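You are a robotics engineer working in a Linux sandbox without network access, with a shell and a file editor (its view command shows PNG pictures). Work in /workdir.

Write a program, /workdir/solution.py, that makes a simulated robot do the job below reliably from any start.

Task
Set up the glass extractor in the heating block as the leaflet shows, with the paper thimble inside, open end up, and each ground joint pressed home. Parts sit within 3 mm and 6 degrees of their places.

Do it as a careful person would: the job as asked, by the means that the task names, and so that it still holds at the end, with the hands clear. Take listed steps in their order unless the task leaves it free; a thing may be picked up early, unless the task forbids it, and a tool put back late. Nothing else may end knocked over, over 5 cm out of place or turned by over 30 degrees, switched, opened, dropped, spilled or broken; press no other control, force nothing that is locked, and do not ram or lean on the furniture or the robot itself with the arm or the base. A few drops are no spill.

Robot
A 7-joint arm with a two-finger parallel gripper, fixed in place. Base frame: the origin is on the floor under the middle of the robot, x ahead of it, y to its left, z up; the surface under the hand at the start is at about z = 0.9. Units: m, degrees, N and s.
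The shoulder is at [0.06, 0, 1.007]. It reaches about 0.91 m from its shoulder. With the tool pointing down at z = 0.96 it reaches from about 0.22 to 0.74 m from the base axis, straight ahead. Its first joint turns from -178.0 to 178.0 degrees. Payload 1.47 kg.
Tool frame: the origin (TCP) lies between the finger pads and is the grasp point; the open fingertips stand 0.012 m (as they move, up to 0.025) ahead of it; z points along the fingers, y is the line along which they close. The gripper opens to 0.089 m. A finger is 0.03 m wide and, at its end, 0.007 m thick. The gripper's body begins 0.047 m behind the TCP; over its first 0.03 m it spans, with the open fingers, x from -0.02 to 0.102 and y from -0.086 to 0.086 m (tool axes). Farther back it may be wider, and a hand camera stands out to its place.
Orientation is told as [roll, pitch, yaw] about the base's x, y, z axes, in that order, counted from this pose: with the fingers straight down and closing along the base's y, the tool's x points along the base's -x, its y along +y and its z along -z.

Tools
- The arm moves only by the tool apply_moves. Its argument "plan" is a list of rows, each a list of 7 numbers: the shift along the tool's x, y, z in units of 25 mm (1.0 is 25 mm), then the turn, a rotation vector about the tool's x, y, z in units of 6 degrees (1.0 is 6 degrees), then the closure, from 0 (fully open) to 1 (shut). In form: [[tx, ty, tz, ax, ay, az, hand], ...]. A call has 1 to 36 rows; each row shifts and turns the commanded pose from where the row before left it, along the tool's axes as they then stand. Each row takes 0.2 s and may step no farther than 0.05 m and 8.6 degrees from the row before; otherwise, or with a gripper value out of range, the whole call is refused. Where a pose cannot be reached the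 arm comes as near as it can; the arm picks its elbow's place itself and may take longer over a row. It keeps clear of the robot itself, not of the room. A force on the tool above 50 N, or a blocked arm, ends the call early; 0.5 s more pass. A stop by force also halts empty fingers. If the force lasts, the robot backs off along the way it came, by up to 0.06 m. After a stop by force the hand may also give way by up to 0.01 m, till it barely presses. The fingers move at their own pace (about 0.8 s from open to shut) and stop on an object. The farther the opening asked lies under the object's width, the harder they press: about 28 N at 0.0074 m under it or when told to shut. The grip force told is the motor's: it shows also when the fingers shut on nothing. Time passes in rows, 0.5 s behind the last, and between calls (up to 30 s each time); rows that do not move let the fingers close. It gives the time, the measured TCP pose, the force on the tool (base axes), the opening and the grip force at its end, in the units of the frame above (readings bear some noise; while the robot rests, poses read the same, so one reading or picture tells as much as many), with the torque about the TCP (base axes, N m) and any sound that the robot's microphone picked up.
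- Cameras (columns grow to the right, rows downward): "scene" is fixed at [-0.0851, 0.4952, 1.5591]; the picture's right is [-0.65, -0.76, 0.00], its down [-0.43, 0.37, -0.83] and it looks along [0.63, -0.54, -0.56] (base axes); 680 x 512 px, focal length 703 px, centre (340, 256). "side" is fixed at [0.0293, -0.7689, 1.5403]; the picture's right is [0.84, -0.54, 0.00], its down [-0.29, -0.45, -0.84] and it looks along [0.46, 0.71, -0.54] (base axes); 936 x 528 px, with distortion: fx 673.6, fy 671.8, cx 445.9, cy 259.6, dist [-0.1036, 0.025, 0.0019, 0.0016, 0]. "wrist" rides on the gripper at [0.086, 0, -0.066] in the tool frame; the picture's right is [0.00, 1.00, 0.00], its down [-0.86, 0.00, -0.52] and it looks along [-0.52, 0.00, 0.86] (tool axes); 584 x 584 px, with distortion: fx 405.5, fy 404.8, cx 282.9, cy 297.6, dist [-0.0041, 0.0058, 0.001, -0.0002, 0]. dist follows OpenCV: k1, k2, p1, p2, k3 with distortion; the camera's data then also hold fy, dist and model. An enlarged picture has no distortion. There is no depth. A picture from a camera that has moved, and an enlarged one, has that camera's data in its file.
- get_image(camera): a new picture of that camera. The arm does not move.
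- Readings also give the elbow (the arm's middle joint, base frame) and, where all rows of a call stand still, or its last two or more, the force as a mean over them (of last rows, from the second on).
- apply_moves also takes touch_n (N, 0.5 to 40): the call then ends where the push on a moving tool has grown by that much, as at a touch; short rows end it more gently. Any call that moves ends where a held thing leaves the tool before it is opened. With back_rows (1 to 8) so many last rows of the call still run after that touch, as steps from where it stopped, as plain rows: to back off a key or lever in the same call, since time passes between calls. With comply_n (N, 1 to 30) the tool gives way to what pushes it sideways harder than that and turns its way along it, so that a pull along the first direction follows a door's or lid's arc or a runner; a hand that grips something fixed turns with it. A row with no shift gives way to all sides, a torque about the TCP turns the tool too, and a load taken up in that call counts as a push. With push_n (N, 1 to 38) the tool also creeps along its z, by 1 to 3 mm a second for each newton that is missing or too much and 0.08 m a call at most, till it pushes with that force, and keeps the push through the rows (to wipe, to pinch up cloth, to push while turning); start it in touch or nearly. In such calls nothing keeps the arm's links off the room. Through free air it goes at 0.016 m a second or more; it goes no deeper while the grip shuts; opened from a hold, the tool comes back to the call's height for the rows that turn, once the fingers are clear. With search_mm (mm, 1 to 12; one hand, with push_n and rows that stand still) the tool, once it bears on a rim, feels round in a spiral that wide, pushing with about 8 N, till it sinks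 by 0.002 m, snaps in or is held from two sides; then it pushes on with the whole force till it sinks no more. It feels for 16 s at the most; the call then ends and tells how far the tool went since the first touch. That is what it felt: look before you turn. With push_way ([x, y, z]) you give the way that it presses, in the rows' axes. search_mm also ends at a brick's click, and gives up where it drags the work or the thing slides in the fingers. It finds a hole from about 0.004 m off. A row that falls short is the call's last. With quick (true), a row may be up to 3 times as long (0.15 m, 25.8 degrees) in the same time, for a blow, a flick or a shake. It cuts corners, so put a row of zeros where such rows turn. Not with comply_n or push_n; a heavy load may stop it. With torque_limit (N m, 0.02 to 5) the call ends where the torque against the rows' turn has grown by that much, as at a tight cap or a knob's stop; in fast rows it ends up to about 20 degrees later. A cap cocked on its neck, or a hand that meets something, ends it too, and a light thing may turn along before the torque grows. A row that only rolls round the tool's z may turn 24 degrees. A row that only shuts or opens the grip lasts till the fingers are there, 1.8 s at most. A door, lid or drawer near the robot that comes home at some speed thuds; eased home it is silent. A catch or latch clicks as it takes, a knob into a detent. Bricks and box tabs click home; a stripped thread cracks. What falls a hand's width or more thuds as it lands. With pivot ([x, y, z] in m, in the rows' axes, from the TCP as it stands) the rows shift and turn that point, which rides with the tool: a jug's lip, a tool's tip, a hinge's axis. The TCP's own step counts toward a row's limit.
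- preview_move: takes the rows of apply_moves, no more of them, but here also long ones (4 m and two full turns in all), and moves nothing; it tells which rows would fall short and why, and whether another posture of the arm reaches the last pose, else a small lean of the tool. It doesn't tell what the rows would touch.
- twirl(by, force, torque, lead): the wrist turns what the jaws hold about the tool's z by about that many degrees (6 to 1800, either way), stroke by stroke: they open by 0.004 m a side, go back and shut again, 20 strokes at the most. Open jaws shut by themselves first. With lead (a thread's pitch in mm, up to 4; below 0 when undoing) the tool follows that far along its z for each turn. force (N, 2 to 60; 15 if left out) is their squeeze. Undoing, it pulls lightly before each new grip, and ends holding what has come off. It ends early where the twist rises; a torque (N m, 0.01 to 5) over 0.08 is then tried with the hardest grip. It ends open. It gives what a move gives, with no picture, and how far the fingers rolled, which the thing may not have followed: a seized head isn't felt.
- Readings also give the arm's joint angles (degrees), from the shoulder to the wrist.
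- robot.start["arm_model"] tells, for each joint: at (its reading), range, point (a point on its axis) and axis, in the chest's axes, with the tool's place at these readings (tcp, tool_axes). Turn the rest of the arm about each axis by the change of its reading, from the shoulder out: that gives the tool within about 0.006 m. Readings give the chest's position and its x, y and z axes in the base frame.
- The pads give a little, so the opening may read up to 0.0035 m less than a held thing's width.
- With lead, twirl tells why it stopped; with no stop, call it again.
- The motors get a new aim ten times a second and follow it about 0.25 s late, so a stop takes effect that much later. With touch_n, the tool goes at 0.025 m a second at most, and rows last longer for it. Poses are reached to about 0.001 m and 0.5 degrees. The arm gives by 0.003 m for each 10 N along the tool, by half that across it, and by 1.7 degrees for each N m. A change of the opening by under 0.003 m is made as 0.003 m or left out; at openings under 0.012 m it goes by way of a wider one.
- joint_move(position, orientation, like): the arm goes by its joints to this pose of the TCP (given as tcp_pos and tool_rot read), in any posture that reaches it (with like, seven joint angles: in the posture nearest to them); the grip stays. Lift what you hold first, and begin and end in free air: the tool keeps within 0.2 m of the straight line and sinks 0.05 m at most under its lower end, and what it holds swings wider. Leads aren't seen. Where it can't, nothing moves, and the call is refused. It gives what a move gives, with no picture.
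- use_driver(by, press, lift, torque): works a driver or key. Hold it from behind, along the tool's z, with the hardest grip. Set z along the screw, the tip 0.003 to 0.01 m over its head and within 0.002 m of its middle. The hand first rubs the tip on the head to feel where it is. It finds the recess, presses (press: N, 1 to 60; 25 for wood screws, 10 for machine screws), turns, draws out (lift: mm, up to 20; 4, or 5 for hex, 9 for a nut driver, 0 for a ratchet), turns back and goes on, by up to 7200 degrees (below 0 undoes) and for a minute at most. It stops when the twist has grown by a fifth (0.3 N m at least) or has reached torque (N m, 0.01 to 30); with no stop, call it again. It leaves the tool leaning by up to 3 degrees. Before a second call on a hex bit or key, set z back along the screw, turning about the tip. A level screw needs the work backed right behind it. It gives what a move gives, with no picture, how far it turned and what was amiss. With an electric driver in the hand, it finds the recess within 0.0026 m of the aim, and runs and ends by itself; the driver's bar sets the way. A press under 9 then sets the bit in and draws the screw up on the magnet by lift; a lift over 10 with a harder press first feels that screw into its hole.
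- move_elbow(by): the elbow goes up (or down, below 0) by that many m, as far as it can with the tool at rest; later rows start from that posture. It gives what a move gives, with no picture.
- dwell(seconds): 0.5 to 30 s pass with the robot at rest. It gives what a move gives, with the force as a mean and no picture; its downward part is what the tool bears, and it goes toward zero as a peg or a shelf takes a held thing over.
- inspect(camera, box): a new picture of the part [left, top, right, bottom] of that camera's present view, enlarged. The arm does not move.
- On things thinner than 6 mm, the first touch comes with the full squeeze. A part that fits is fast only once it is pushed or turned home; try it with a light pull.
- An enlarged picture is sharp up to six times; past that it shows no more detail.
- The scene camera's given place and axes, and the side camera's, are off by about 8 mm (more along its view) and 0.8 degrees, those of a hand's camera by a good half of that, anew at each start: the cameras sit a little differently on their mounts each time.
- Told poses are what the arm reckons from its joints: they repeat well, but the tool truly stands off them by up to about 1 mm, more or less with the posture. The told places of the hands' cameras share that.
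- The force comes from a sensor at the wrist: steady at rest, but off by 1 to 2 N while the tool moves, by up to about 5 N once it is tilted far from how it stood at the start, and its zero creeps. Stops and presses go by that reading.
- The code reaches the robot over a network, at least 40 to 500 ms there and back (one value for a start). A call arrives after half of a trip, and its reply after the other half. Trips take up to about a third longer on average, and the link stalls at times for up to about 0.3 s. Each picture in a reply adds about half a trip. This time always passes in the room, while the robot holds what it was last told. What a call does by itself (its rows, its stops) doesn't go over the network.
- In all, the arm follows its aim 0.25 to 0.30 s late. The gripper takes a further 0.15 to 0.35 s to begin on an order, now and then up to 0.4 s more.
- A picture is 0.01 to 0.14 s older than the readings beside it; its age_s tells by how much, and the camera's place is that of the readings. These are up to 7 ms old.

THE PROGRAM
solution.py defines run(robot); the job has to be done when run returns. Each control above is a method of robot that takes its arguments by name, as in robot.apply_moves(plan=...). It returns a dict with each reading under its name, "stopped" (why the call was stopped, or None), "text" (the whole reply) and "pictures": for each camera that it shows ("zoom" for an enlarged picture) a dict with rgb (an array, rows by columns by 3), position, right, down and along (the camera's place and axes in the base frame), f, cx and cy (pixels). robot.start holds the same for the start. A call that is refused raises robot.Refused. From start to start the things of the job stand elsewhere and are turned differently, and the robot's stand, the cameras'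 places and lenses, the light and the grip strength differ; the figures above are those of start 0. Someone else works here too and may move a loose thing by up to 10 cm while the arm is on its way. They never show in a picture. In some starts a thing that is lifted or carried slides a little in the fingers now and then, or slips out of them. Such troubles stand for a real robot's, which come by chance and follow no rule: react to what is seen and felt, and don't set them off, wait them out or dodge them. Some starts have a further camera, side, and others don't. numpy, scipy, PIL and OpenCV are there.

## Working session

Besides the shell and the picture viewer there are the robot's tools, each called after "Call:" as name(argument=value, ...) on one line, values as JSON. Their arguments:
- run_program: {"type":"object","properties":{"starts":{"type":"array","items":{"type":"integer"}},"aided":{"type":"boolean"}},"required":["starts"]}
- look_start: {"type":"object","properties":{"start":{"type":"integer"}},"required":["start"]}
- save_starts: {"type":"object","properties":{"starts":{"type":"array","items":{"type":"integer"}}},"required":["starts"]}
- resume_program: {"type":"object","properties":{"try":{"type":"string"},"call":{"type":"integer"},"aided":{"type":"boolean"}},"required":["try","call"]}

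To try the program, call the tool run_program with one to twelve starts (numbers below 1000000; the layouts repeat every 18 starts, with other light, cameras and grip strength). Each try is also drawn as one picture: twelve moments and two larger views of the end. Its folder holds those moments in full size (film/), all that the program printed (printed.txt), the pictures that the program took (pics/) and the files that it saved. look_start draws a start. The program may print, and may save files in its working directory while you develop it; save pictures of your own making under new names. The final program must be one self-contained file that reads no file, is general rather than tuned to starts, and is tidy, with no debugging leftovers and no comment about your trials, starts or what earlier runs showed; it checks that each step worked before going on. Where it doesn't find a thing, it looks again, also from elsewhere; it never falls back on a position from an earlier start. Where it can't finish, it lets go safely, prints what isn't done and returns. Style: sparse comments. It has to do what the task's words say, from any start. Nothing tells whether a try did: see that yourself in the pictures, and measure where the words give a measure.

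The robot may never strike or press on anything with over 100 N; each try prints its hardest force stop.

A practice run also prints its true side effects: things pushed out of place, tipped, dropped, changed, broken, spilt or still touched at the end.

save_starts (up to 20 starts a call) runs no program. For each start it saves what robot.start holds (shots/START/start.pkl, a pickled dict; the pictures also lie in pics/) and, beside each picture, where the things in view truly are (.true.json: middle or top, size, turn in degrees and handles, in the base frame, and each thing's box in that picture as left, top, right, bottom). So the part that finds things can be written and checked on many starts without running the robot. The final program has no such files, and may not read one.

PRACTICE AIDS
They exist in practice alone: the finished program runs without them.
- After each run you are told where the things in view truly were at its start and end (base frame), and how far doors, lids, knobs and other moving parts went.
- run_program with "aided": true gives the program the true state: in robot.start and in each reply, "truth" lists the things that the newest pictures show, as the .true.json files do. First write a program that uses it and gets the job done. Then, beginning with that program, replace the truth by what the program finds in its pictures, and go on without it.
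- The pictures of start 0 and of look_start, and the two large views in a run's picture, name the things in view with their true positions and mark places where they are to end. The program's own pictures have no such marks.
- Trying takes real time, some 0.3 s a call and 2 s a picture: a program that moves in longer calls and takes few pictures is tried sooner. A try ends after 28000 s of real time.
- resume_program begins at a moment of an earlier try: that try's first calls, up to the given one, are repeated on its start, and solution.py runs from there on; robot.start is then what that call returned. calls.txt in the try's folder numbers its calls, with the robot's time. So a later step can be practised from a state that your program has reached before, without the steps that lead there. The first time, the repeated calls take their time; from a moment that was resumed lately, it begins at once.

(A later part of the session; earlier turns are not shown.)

```bash
cd /workdir; cat src/g_plan.py src/h_job.py
```

```text
def grips(part, T):
    """Tool poses in the part's frame, with the part's width there and how poor each hold is."""
    ways = circle(24) if upright(T) else np.radians(np.add(*grid([0, 180], [-30, -22, -15, -8, 0, 8, 15, 22, 30])))
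    way, tilt, depth, zone = grid(azimuth(np.cross(UP, T[2, :3] + 1e-9)) + ways, np.radians(np.arange(-120, 121, 15)),
                                  [0.015] if upright(T) else [0.014, 0.01, 0.006], range(len(GRIPS[part])))
    edge, end, width, poor = np.array(GRIPS[part])[zone].T
    sin, cos = np.abs(np.sin(tilt)), np.abs(np.cos(tilt))
    beyond = depth - 0.015 * cos
    inward = heading(way + np.pi / 2) * np.where(tilt < 0, -1, 1)[:, None]
    z = inward * sin[:, None] - np.outer(end * np.cos(tilt), UP)
    tips = np.outer(edge + end * 0.015 * sin, UP) + inward * beyond[:, None]
    poses = frame(tips - z * tips_ahead(width)[:, None], z, np.cross(heading(way), z))
    axis = placed(np.linalg.inv(poses), np.outer(np.arange(0, part.length, MM), UP))
    aside, behind_tips = np.abs(axis[..., 0]), tips_ahead(width)[:, None] - axis[..., 2]
    contact = ((aside < 0.014) & (np.abs(behind_tips - 0.018) < 0.017)).sum(1)
    costs = 12 / np.clip(contact, 1, 20) + 0.3 * sin * upright(T) + 100 * (0.015 - depth) + 2 * (np.abs(tilt) > 1.6)
    costs += poor * (not upright(T)) + 0.5 * zone * upright(T)
    pad = np.c_[(*grid(np.linspace(-0.015, 0.015, 5), [0], np.linspace(-0.03, 0, 6)),)]
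    pads = placed(poses, pad + np.c_[0 * width, width / 2, tips_ahead(width)][:, None])
    in_palm = ((aside < 0.04) & (axis[..., 2] < -0.035)).any(1)
    keep = (contact > 4) & (part.distance(pads).min(1) > -0.0008) & ~in_palm & ((T @ poses)[:, 2, 2] < 0.05)
    return poses[keep], width[keep], costs[keep]


# Poses to put a part in, with their costs, how deep it dips in there, and from how high it is let down.
Places = namedtuple('Places', 'goals costs depth rise')
Move = namedtuple('Move', 'part grip width opening goal depth rise over_part over_goal final cost')


class Planner(Finder):
    """Chooses grips and postures."""

    def __init__(self, robot):
        super().__init__(robot)
        self.origin, self.vacated = None, []

    def handling(self, tools, widths, play, rise, part):
        """For tool poses that are reached from above: the cost of each, and the posture up there."""
        keys = np.c_[tools.reshape(-1, 16), widths].round(4) + 0.0
        _, first, same = np.unique(keys, axis=0, return_index=True, return_inverse=True)
        tools, widths = tools[first], widths[first]
        room = np.full(len(tools), -1.0)
        for width in np.unique(widths):
            chosen = (widths == width) & (tools[:, 2, 2] < 0.05)
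            spheres = np.vstack([hand(width), hand(width + 2 * play)])
            room[chosen] = np.min([self.bench.room(shifted(tools[chosen], UP * up), spheres, [part])
                                   for up in (0, 0.02, rise)], 0)
        free = np.flatnonzero(room > 0.0015)
        low, index = self.arm.postures(tools[free])
        index = free[index]
        costs, postures = np.full(len(tools), np.inf), np.zeros((len(tools), 7))
        if len(index):
            high, found = self.arm.solve(shifted(tools[index], UP * rise), low)
            cost = np.maximum(self.arm.strain(low), self.arm.strain(high)) + 0.004 / np.minimum(room[index], 0.015)
            cramped = np.minimum(self.bench.arm_room(low), self.bench.arm_room(high)) < 0.003
            cost[~found | cramped | (np.abs(high - low).max(1) > 0.6)] = np.inf
            order = np.argsort(-cost)
            costs[index[order]], postures[index[order]] = cost[order], high[order]
        return costs[same.ravel()], postures[same.ravel()]

    def plan(self, part, places, final=False):
        """The best move that takes the part to one of these places, or None."""
        T, (goals, goal_costs, depth, rise) = self.bench.poses[part], places
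        holds, widths, costs = grips(part, T)
        spheres = np.array([hand(width) for width in widths])
        sweep = np.vstack([np.outer([0, 0.02, 0.04], pose[2, :3]) for pose in (T, goals[0])])
        own = (part.rod_distance(placed(holds, spheres[..., :3]) + sweep[:, None, None]) - spheres[..., 3]).min((0, 2))
        options = []
        for play, extra in ((0.008, 0), (0.003, 1.5)):
            taking, over_part = self.handling(T @ holds, widths, play, 0.05, part)
            usable = np.isfinite(taking) & (own > 0.001) & ~(upright(goals[0]) & (holds[:, 2, 3] < 0.025))
            best = np.argsort(np.where(usable, costs + taking, np.inf))[:min(usable.sum(), 300)]
            hold, goal = grid(best, np.arange(len(goals)))
            if len(hold):
                leaving, over_goal = self.handling(goals[goal] @ holds[hold], widths[hold], play, rise, part)
                swing = np.abs(over_goal - over_part[hold]).sum(1)
                total = extra + costs[hold] + taking[hold] + goal_costs[goal] + leaving + 0.15 * swing
                options += [Move(part, holds[h], widths[h], widths[h] + 2 * play, goals[goal[k]], depth, rise,
                                 over_part[h], over_goal[k], final, total[k])
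                            for k in np.argsort(total)[:10] for h in [hold[k]] if np.isfinite(total[k])]
        others = Bench(self.arm, self.bench.level, dict(self.bench.poses))
        del others.poses[part]
        for move in sorted(options, key=lambda move: move.cost):
            in_hand = np.linalg.inv(move.grip)
            load = loaded(part, in_hand, move.width)
            if others.route(move.over_part, move.over_goal, load, in_hand[:3, 2]) is not None:
                return move
        return None

    def free_spots(self, part, count):
        """Spots on the table between the things, with the most room round them, and how cramped each is."""
        corners = [middle(shape, T) for shape, T in self.bench.poses.items()] + [self.origin[:3, 3]] + self.vacated
        spots = RANDOM.dirichlet(np.full(len(corners), 0.3), 1000) @ np.array(corners)
        spots[:, 2] = self.bench.level
        ring = spots[:, None] + heading(circle(12)) * np.array([0.001, 0.035, 0.07])[:, None, None, None] + UP * 0.03
        room = self.bench.gaps(ring, [part]).min((0, 2))
        costs = 100 * (0.03 - room) + 10 * np.abs(np.linalg.norm(spots[:, :2], axis=1) - 0.5)
        spots, costs = best_apart(BLOCK, frame(spots), -costs, count, 0.05)
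        return spots[:, :3, 3], -costs

    def seats(self, part):
        """The part's place on the stack; the thimble is let go above it, as deep in the body as the fingers allow."""
        seat, (_, height, depth) = self.seat(part), SEATS[part]
        goals = seat[None] if part.rods else rolled(frame(seat[:3, 3], UP, self.bench.poses[part][:3, 0])[None], 24)
        if part is THIMBLE:
            goals = np.vstack([shifted(goals, UP * (BODY.length + 0.002 - edge - height)) for edge, *_ in GRIPS[part]])
        costs = 150 * (goals[:, 2, 3] - goals[:, 2, 3].min())
        return Places(goals, costs, 0.02 if part is THIMBLE else depth, depth + 0.018)

    def stands(self, part, keenness=0.3):
        """Upright places in the holder or on the table, best turned as on the stack when seen from the robot."""
        spots, costs = (self.hole(part)[None, :3, 3], np.zeros(1)) if part in HOLES else self.free_spots(part, 3)
        block = self.bench.poses[BLOCK]
        spot, turn = grid(np.arange(len(spots)), wrap(circle(24)))
        alike = azimuth(block[:3, 0]) + azimuth(spots[spot]) - azimuth(block[:3, 3])
        goals = frame(spots[spot], UP, heading(alike + turn))
        return Places(goals, costs[spot] + np.abs(turn) * bool(part.rods) * keenness, 0.022 * (part in HOLES), 0.045)

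    def beds(self, part, across):
        """Free places to lie, best with the top towards the robot; across is the part's way that stays level."""
        spots, costs = self.free_spots(part, 5)
        spot, turn = grid(np.arange(len(spots)), wrap(circle(12)))
        axis = heading(azimuth(spots[spot]) + np.pi + turn)
        goals = frame(0.0, axis, np.cross(UP, axis)) @ frame(0.0, UP, across * [1, -1, 0] + 1e-9)
        goals[:, :3, 3] = spots[spot] - axis * part.length / 2
        goals[:, 2, 3] += self.bench.level - placed(goals, part.skin)[..., 2].min(1)
        return Places(goals, costs[spot] + 0.5 * np.abs(turn), 0.0, 0.05)

    def next_move(self, part):
        """Onto the stack if that can be done, else onto its feet, else into the open."""
        T = self.origin = self.bench.poses[part]
        return (upright(T) and self.plan(part, self.seats(part), final=True)
                or self.plan(part, self.stands(part, 3 if upright(T) else 0.3))
                or self.plan(part, self.beds(part, np.cross(UP, T[:3, 2]) @ T[:3, :3])))
class Job(Planner):
    def __init__(self, robot):
        super().__init__(robot)
        self.surveyed, self.done, self.doubted = False, 0, []

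    def lift(self, by, **options):
        return self.slide(shifted(self.tool, UP * by), **options)

    def centred(self, T):
        """A part's pose in the tool frame once the jaws have shut on it."""
        in_hand = np.linalg.inv(self.tool) @ T
        in_hand = frame(in_hand[:3, 3], in_hand[:3, 2] * [1, 0, 1], in_hand[:3, 0])
        in_hand[1, 3] = 0
        return in_hand

    def views_of(self, part, T):
        centre = middle(part, T)
        return [self.picture_of(centre, part.span + 0.025),
                *(self.picture_from(camera, centre, part.span + 0.03) for camera in self.fixed)]

    def expect(self, part, views):
        """Makes sure that a part is still there, unless a closer look has already cleared such a doubt."""
        T = self.bench.poses[part]
        score = climb(part, T[None], views, np.array([2, 1.4, 1]) * MM)[1][0]
        self.note('hover', part, T, score)
        if score < 0.12 and not any(np.linalg.norm(T[:3, 3] - place) < 0.005 for place in self.doubted):
            self.doubted.append(T[:3, 3])
            raise Trouble(f'the {part.name} is no longer in its place')

    def grasp(self, move):
        part, T = move.part, self.bench.poses[move.part]
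        self.set_opening(move.opening)
        if not self.travel(shifted(T @ move.grip, UP * 0.05), move.over_part):
            raise Trouble(f'there is no way to the {part.name}')
        self.expect(part, [self.picture_of(middle(part, T), part.span + 0.015)])
        self.slide(shifted(T @ move.grip, UP * 0.04))
        if not self.slide(T @ move.grip, touch_n=8):
            self.lift(0.05)
            raise Trouble(f'the fingers met something at the {part.name}')
        width = self.set_opening(move.width - 0.004 if part is THIMBLE else 0)
        if not -0.0045 < width - move.width < 0.003 or self.reading['grip_force'] < 4:
            self.set_opening(move.opening)
            self.lift(0.05)
            raise Trouble(f'the fingers missed the {part.name}')
        self.held, self.in_hand, self.held_width = part, self.centred(T), width
        self.ends = [T, move.goal]
        self.vacated.append(middle(part, T))
        del self.bench.poses[part]

    def gauge_held(self, doubtful=False):
        """Measures how the part lies in the fingers, and tells how far its foot has moved there."""
        part, T, tool = self.held, self.tool @ self.in_hand, self.tool
        views = self.views_of(part, T)
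        axis, jaws, lever = T[:3, 2], tool[:3, 1], middle(part, T) - tool[:3, 3]
        across = np.cross(jaws, axis)
        ways = np.vstack([freedom([axis * MM, across * 0.5 * MM]),
                          *(np.r_[np.cross(turn, lever), turn] for turn in (jaws * 0.02, across * 0.004))])
        amounts = RANDOM.normal(size=(5000, 4)) * RANDOM.uniform(0, 1, (5000, 1)) * [10, 10, 18, 5]
        guesses = twisted(T, amounts @ ways, middle(part, T))
        # Colours find a part that has moved far, but only its edges tell whether it has moved at all.
        bare = copy.copy(part)
        bare.spots = []
        unlikely = 0.003 * np.linalg.norm(amounts, axis=1)
        scores = [support(shape, guesses, views, 1.5 * MM) - unlikely for shape in (part, bare)]
        guesses = np.vstack([best_apart(part, guesses, score, 8, 2 * MM)[0] for score in scores])
        guesses, scores = climb(bare, guesses, views, np.array([1.4, 1, 0.7, 0.5]) * MM, ways=ways)
        guesses, _ = best_apart(part, guesses, scores, 3, 2 * MM)
        fits = [fit([(bare, pose, ways)], views, (1, 0.7, 0.5, 0.5)) for pose in (T, *guesses)]
        scores = [sum(view.best_evidence(bare, pose) for view in aligned) for (pose,), _, aligned, _ in fits]
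        gripped = local(T, tool[None, :3, 3])
        scores -= 12 * np.abs((placed(np.array([each.poses[0] for each in fits]), gripped)[:, 0] - tool[:3, 3]) @ across)
        scores[0] += 0.1 if doubtful else 0.13
        found = fits[np.argmax(scores)].poses[0]
        self.note('held', part, found, scores[0] - (0.1 if doubtful else 0.13), max(scores[1:]), local(T, fits[0].poses[0][:3, 3]) * 1000, local(T, fits[1 + np.argmax(scores[1:])].poses[0][:3, 3]) * 1000, np.degrees(turn_between(T, found)))
        self.in_hand = np.linalg.inv(tool) @ found
        return np.linalg.norm(found[:3, 3] - T[:3, 3])

    def aim(self, goal, doubtful):
        """Brings the held part, wherever it now lies in the fingers, to this pose."""
        part = self.held
        for _ in range(3):
            tool = goal @ np.linalg.inv(self.in_hand)
            room = self.bench.room(np.array([tool, shifted(tool, -UP * 0.02)]), hand(self.held_width)).min()
            if room < -0.001 or not self.slide(tool):
                raise Trouble(f'the {part.name} has slid too far in the fingers')
            if self.gauge_held(doubtful) < 0.002:
                break
            doubtful = True
        if part is THIMBLE and goal[2, 3] > self.bench.level + 0.12:
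            views = self.views_of(BODY, self.bench.poses[BODY])
            for view in views:
                view.cover_only([placed(goal, part.skin)])
            self.expect(BODY, views)

    def lower(self, goal, depth, rise, aloft=False):
        """Lets the held part down into its place, feeling round for the opening if it lands on the rim."""
        offsets = np.vstack([np.zeros((2, 3)), 0.002 * heading(circle(5)), 0.0042 * heading(circle(9))])
        for count, offset in enumerate(offsets if depth else offsets[:1]):
            if count in (0, 1, 7):
                self.aim(shifted(goal, UP * rise), doubtful=count > 0)
            tool = shifted(goal, offset) @ np.linalg.inv(self.in_hand)
            self.slide(shifted(tool, UP * (depth + 0.012)))
            self.slide(shifted(tool, UP * (0.002 if aloft else -0.008)), step=0.004, touch_n=4)
            if aloft and not self.reading['stopped']:
                self.slide(tool, touch_n=4)
            proud = self.tool[2, 3] - tool[2, 3]
            self.note('lower', self.held, self.tool @ self.in_hand, proud * 1000, offset * 1000)
            if not (aloft or self.reading['stopped']):
                break
            if proud < (0.6 * depth if depth else 0.02):
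                return
            self.lift(0.008)
        self.slide(shifted(goal, UP * rise) @ np.linalg.inv(self.in_hand))
        raise Trouble(f'the {self.held.name} does not go into its place')

    def push(self, force, rows=4):
        return self.rows(np.zeros((rows, 6)), push_n=force, push_way=(-self.tool[2, :3]).tolist())['text']

    def press_home(self):
        """Presses on the held part until every joint below it has been heard to snap in."""
        top = self.tool[2, 3]
        for force in (22, 30, 34, 38):
            if self.snaps < JOINTS[self.held] and self.tool[2, 3] > top - 0.02:
                self.push(force)
        self.push(2)

    def release(self, opening, rise):
        part, self.held = self.held, None
        self.bench.poses[part] = self.tool @ self.in_hand
        self.set_opening(opening)
        self.lift(rise)

    def carry(self, move):
        self.note('move', move.part, move.goal, move)
        self.grasp(move)
        self.lift(0.05, step=0.012)
        if not upright(self.ends[0]):
            self.gauge_held()
        if not self.travel(shifted(move.goal @ move.grip, UP * move.rise), move.over_goal):
            raise Trouble(f'there is no way to carry the {move.part.name}')
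        self.lower(move.goal, move.depth, move.rise, aloft=move.final and move.part is THIMBLE)
        # The condenser cannot be turned by itself once it is fast, so it is pressed only after a look at its turn.
        if move.final and move.part in (BODY, TUBE):
            self.press_home()
        self.release(move.opening, move.rise)
        self.bench.poses[move.part] = self.seat(move.part) if move.final else move.goal

    def set_down(self):
        """Puts the held part wherever it is safe."""
        part, grip, width = self.held, np.linalg.inv(self.in_hand), np.full(999, self.held_width)
        choices = [self.beds(part, side * grip[:3, 1]) for side in (1, -1)]
        for places in choices + [self.stands(part)] if part in HOLES else [self.stands(part)] + choices:
            costs, postures = self.handling(places.goals @ grip, width[:len(places.goals)], 0.004, places.rise, part)
            for k in np.argsort(costs + places.costs)[:4]:
                above = shifted(places.goals[k] @ grip, UP * places.rise)
                if np.isfinite(costs[k]) and self.travel(above, postures[k]):
                    self.lower(places.goals[k], places.depth, places.rise)
                    return self.release(self.held_width + 0.008, places.rise)
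        raise Trouble(f'there is no place to put the {part.name}')

    def let_go(self):
        """Frees the hand after something went wrong."""
        for _ in range(2):
            with suppress(Trouble):
                if self.held:
                    self.set_down()
        if self.held:
            self.held, part = None, self.held
            self.lift(self.bench.level - placed(self.tool @ self.in_hand, part.skin)[:, 2].min(), touch_n=4)
            self.bench.poses[part] = self.tool @ self.in_hand
            self.set_opening(self.held_width + 0.012)
        if self.bench.room(self.tool[None], hand(OPEN))[0] < 0.04:
            self.lift(0.06, touch_n=10)

    def seated(self, part):
        T, seat = self.bench.poses[part], self.seat(part)
        return upright(T) and np.linalg.norm(T[:3, 3] - seat[:3, 3]) < (0.008 if part is THIMBLE else 0.004)

    def skew(self, part):
        return wrap(azimuth(self.bench.poses[part][:3, 0]) - azimuth(self.bench.poses[BLOCK][:3, 0])) * bool(part.rods)

    def flaw(self, part):
        if abs(self.skew(part)) > np.radians(3):
            return f'the {part.name} is turned by {np.degrees(self.skew(part)):.0f} degrees'
        if self.snaps < JOINTS.get(part, 0):
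            return f'the joint of the {part.name} was not heard to go home'
        return None

    def settle(self, part):
        """Turns a seated part right and presses it home; parts that are fast to each other share the error."""
        turning = [part, BODY] if part is CONDENSER and self.snaps >= JOINTS[part] else [part]
        twist = np.r_[0, 0, 0, -UP * np.mean([self.skew(each) for each in turning])]
        goals = {each: twisted(self.bench.poses[each], twist, self.bench.poses[each][:3, 3]) for each in turning}
        move = self.plan(part, Places(goals[part][None], np.zeros(1), 0.0, 0.05))
        if move:
            self.note('move', part, move.goal, move)
            self.grasp(move)
            self.slide(shifted(move.goal @ move.grip, UP * MM), step=0.0003)
            self.press_home()
            self.release(move.opening, move.rise)
            self.bench.poses.update(goals)

    def install(self, part):
        settled = 0
        for _ in range(10):
            self.locate(part)
            if not self.seated(part):
                move = self.next_move(part)
                if not move:
                    raise Trouble(f'the {part.name} cannot be gripped where it is')
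                self.carry(move)
            elif self.flaw(part) and settled < 3:
                settled += 1
                self.settle(part)
            else:
                return
        raise Trouble(f'the {part.name} does not get to its place')

    def take_stock(self):
        """Looks at how much of the stack still stands."""
        self.locate(BLOCK)
        for part in PARTS[:self.done]:
            self.bench.poses[part] = self.seat(part)
        self.locate(HOLDER)
        for part in PARTS[:self.done][::-1]:
            if part is not THIMBLE:
                self.locate(part)
                if self.seated(part):
                    break
                self.done = PARTS.index(part)

    def work(self):
        if self.surveyed:
            self.let_go()
            self.take_stock()
        else:
            self.survey()
            self.surveyed = True
        for part in PARTS[self.done:]:
            self.install(part)
            self.done += 1

    def finish(self):
        """Takes the hand away and tells what is not done."""
        with suppress(Trouble, self.robot.Refused):
            self.let_go()
            self.park()
        flaws = [self.flaw(part) for part in PARTS[:self.done] if {BLOCK, part} <= set(self.bench.poses)]
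        return [flaw for flaw in flaws if flaw] + [f'the {part.name} is not in its place' for part in PARTS[self.done:]]


def run(robot):
    job = Job(robot)
    for _ in range(12):
        try:
            job.work()
            break
        except (Trouble, robot.Refused, LookupError, ValueError) as trouble:
            print(f'Setback: {trouble}.')
            job.note('trouble', BLOCK, np.eye(4), str(trouble) if isinstance(trouble, Trouble) else 'EXC ' + traceback.format_exc()[-400:].replace('\n', ' '))
    undone = job.finish()
    print(f'Not done: {"; ".join(undone)}.' if undone else 'The extractor is set up.')
```

```bash
cd /workdir; cat src/x_dev.py src/x_drop.py tmp/common.py tmp/ed.py; ls runs | tail -30
```

```text
import pickle, traceback
NAMES={'heating block':BLOCK,'extraction flask':FLASK,'paper thimble':THIMBLE,'extractor body':BODY,'coil condenser':CONDENSER,'drying tube':TUBE,'glassware holder':HOLDER,'leaflet':LEAFLET}
LOG=open('log.txt','w')
def log(*a):
    print(*[np.round(x,1) if isinstance(x,np.ndarray) else '%.2f'%x if isinstance(x,float) else x for x in a],file=LOG,flush=True)
class Spy:
    def __init__(s,r): s.r=r; s.start=r.start; s.Refused=r.Refused; s.truth={}; s.pics=[]; s.notes=[]; s.n=0
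    def __getattr__(s,n):
        def f(**k):
            s.n+=1
            try: out=getattr(s.r,n)(**k)
            except s.Refused as e: log('   REFUSED',n,str(e)[:150],s.w.reading['joint angles'],np.round(k.get('like',0)),s.w.reading['tcp_pos'],np.round(k.get('position',0),3).tolist()); raise
            for t in out.get('truth',[]) or []: s.truth[t['name']]=t
            ex=[l[:130] for l in out['text'].split('\n') if l.split(':')[0] not in ('time_s','tcp_pos','tool_rot','ft_force','torque','grip_width','grip_force','joint angles','elbow','chest position','chest axes','mean force') and not l.startswith('joints allow')]
            if n=='apply_moves':
                opts={a:b for a,b in k.items() if a in('touch_n','push_n')}
                still=not np.any(np.array(k['plan'])[:,:6])
                if [e for e in ex if 'as much as' not in e] or (ex and k.get('touch_n',0)>5) or k.get('push_n',0)>5 or (still and not opts and out['grip_force']>2): log('   #%d'%s.n,*['%s=%s'%o for o in opts.items()],'z',out['tcp_pos'][2].__format__('.4f'),'F',out['ft_force'],'M',out['torque'],'w','%.4f'%out['grip_width'],out['grip_force'],*['TOUCH' if 'as much as' in e else e for e in ex])
            if n=='joint_move':
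                d=np.abs(np.array(out['joint angles'])-k['like']).max()
                if d>25 or out['stopped'] or 'heard' in out['text']: log('   #%d jm like off'%s.n,round(d),np.round(k['like']),out['joint angles'],out['stopped'],*ex)
            if n=='inspect':
                p=dict(out['pictures']['zoom']); p['rgb']=cv2.imencode('.jpg',p['rgb'],[1,95])[1]
                s.pics.append((k['camera'],s.w.reading,p,dict(s.truth)))
            return out
        return f
def note(w,tag,shape,T,*more):
    spy=w.robot; t=next((spy.truth[k] for k,v in NAMES.items() if v is shape and k in spy.truth),None); txt=''
    if t and tag not in('move','lower','trouble'):
        c=placed(T,np.array([{BODY:[0.004,0,0.06],CONDENSER:[0,0.0125,0.0595],LEAFLET:[0,0,0.133]}.get(shape,shape.middle[0])]))[0]
        txt='e%s'%np.round((c-t['centre'])*1000,1)
        if shape in(BODY,CONDENSER,BLOCK,HOLDER): txt+=' dyaw %.1f'%np.degrees(wrap(azimuth(T[:3,0])-np.radians(t['yaw'])))
        txt+=' tilt %.1f/%.0f'%(np.degrees(np.arccos(np.clip(T[2,2],-1,1))),t['tilt'])
    if tag=='move':
        m=more[0]; more=['a%d%s s%d w%.0f c%.1f%s'%(round(np.degrees(np.arccos(-m.grip[2,2]))),'^' if m.grip[2,0]>0 else 'v',m.grip[2,3]*1000,m.width*1000,m.cost,'' if m.opening-m.width>0.01 else ' tight'),'to',str(T[:3,3].round(3))]
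    spy.notes.append((tag,shape.name,T,len(spy.pics),w.wrist.error,w.wrist.table_colour,{s.name:p for s,p in w.bench.poses.items()},w.in_hand))
    log('%d t%.0f p%d'%(len(spy.notes)-1,w.reading['time_s'],len(spy.pics)),tag,shape.name.split()[-1],txt,*more)
Worker.note=note
_picture=Camera.picture
def picture(c,at,half,hidden):
    v=_picture(c,at,half,hidden); c.robot.pics[-1]+=((c.error,c.table_colour,hidden,v.doubt),); return v
Camera.picture=picture
_run=run; _init=Job.__init__
def init(w,spy): _init(w,spy); spy.w=w
Job.__init__=init
def run(robot):
    spy=Spy(robot)
    try: _run(spy)
    except Exception as e: log(traceback.format_exc()[-900:]); print('EXC',repr(e))
    finally: import resource; log('peak MB %d cpu %d'%(resource.getrusage(0).ru_maxrss/1024,time.process_time())); pickle.dump((robot.start,spy.pics,spy.notes),open('log.pkl','wb'))
def _run(spy):
    job=Job(spy); job.survey(); rng=np.random.default_rng(int(abs(job.bench.poses[BLOCK][0,3])*1e5))
    for part in (THIMBLE,TUBE,FLASK):
        try:
            job.locate(part); job.origin=job.bench.poses[part]
            spots,costs=job.free_spots(part,4)
            axis=unit(heading(rng.uniform(0,6.28,12))+UP*0.9)
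            goals=np.array([frame(s+UP*(0.03 if part is FLASK else 0.07),a,x) for s in spots for a in axis for x in (UP,np.cross(UP,a))])
            move=job.plan(part,Places(goals,np.repeat(costs,24)+rng.uniform(0,3,len(goals)),0.0,0.045))
            job.grasp(move); job.lift(0.05); job.travel(shifted(move.goal@move.grip,UP*move.rise),move.over_goal); job.slide(move.goal@move.grip)
            job.held=None; job.set_opening(OPEN); job.call('dwell',seconds=4); job.lift(0.06)
        except Exception as e: print(part.name,repr(e))
    for sweep in range(2):
        job.note('before',BLOCK,np.eye(4)); job.overview(sweep); job.note('sweep',BLOCK,np.eye(4))
    for part in (THIMBLE,TUBE,FLASK):
        t=spy.truth[[k for k,v in NAMES.items() if v is part][0]]; print(t['name'],t['centre'],t['tilt'])
        if t['centre'][2]<0.89: continue
        a=heading(np.radians(t['yaw']+90))*np.sin(np.radians(t['tilt']))+UP*np.cos(np.radians(t['tilt']))
        T=frame(np.array(t['centre'])-a*part.length/2,a,heading(np.radians(t['yaw'])))
        job.bench.poses[part]=T; job.note('before',part,T); job.close_ups(part,T,[65,65,45,45]); job.note('close',part,T)
import os; os.environ['OPENBLAS_NUM_THREADS']='1'
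for f in ['a_geo','b_parts','c_vision','d_arm','e_robot','dbg']+['f_find','g_plan','h_job']: exec(open(f'/workdir/src/{f}.py').read())
exec(open('/workdir/src/x_collect.py').read().split('class Spy')[0])
cv2.setNumThreads(1)
np.set_printoptions(precision=2,suppress=True,linewidth=170)
TC=[None]
def mkview(l,M=np.eye(4),doubt=0.0004):
    if len(l)>4: return View(l[2],M if l[0]=='wrist' else l[4][0],TC[0] if l[0]=='wrist' else l[4][1],l[4][2],l[4][3])
    T=tool_pose(l[1]); w=l[1]['grip_width']
    return View(l[2],M,TC[0],[placed(T,(FINGER_OUTLINE+[0,w/2,tips_ahead(w)])*[1,side,1]) for side in (1,-1)],doubt)
def load(n):
    st,L=pickle.load(open(f'/workdir/data/{n}.pkl','rb'))
    TC[0]=np.median([View(l[2]).table_colour for l in L[:4]],0)
    return st,L,{NAMES[k]:t for k,t in L[-1][3].items() if k in NAMES}
def pmap(f,xs):
    import multiprocessing as mp
    with mp.Pool(2) as p: return p.map(f,xs,1)
class R: pass
SH={s.name:s for s in NAMES.values()}
def loadrun(d):
    import glob
    d=sorted(glob.glob('/workdir/runs/'+d+'*'))[-1] if not d.startswith('/') and not os.path.exists('/workdir/runs/'+d) else os.path.join('/workdir/runs',d)
    st,L,N=pickle.load(open(d+'/log.pkl','rb'))
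    for l in L: l[2]['rgb']=cv2.imdecode(l[2]['rgb'],1)
    TC[0]=N[-1][5]
    r=R(); r.start=st; w=Job(r); w.wrist.table_colour=TC[0]; w.note=lambda *a:None
    return w,L,N
def at(w,N,i):
    tag,name,T,np_,M,tc,P,ih=N[i]; w.bench.poses={SH[k]:v for k,v in P.items()}; w.wrist.error=M; w.in_hand=ih
    if name in('holder','heating block') and tag=='confirm': w.bench.poses[SH[name]]=T
    if BLOCK in w.bench.poses: w.bench.level=w.bench.poses[BLOCK][2,3]
    return SH[name],T,np_,M
def crop(v,items,c,r,size=480):
    a=v.project(c); h=r*v.scale(c); k=size/2/h
    p=dict(rgb=cv2.warpAffine(v.rgb,np.array([[k,0,size/2-k*a[0]],[0,k,size/2-k*a[1]]]),(size,size),flags=cv2.INTER_CUBIC),position=v.camera[:3,3],along=v.camera[:3,2],right=v.camera[:3,0],f=v.f*k,cx=size/2+k*(v.centre[0]-a[0])+.5,cy=size/2+k*(v.centre[1]-a[1])+.5)
    return draw(View(p),items)
def _p(f): return '/workdir/src/'+f+('' if f.endswith('.py') else '.py')
def sub(f,a,b):
    s=open(_p(f)).read(); assert s.count(a)==1,(f,a,s.count(a)); open(_p(f),'w').write(s.replace(a,b))
def between(f,a,b,new):
    s=open(_p(f)).read(); i=s.index(a); j=s.index(b,i) if b else len(s); open(_p(f),'w').write(s[:i]+new+s[j:])
025_start21
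025_start22
025_start23
025_start24
025_start25
025_start27
026_start28
026_start29
026_start30
026_start31
026_start32
026_start33
026_start34
026_start35
027_start35
028_start36
028_start37
028_start38
028_start39
028_start40
028_start41
028_start43
029_start11
029_start12
029_start19
029_start2
029_start21
029_start31
029_start4
029_start7
```

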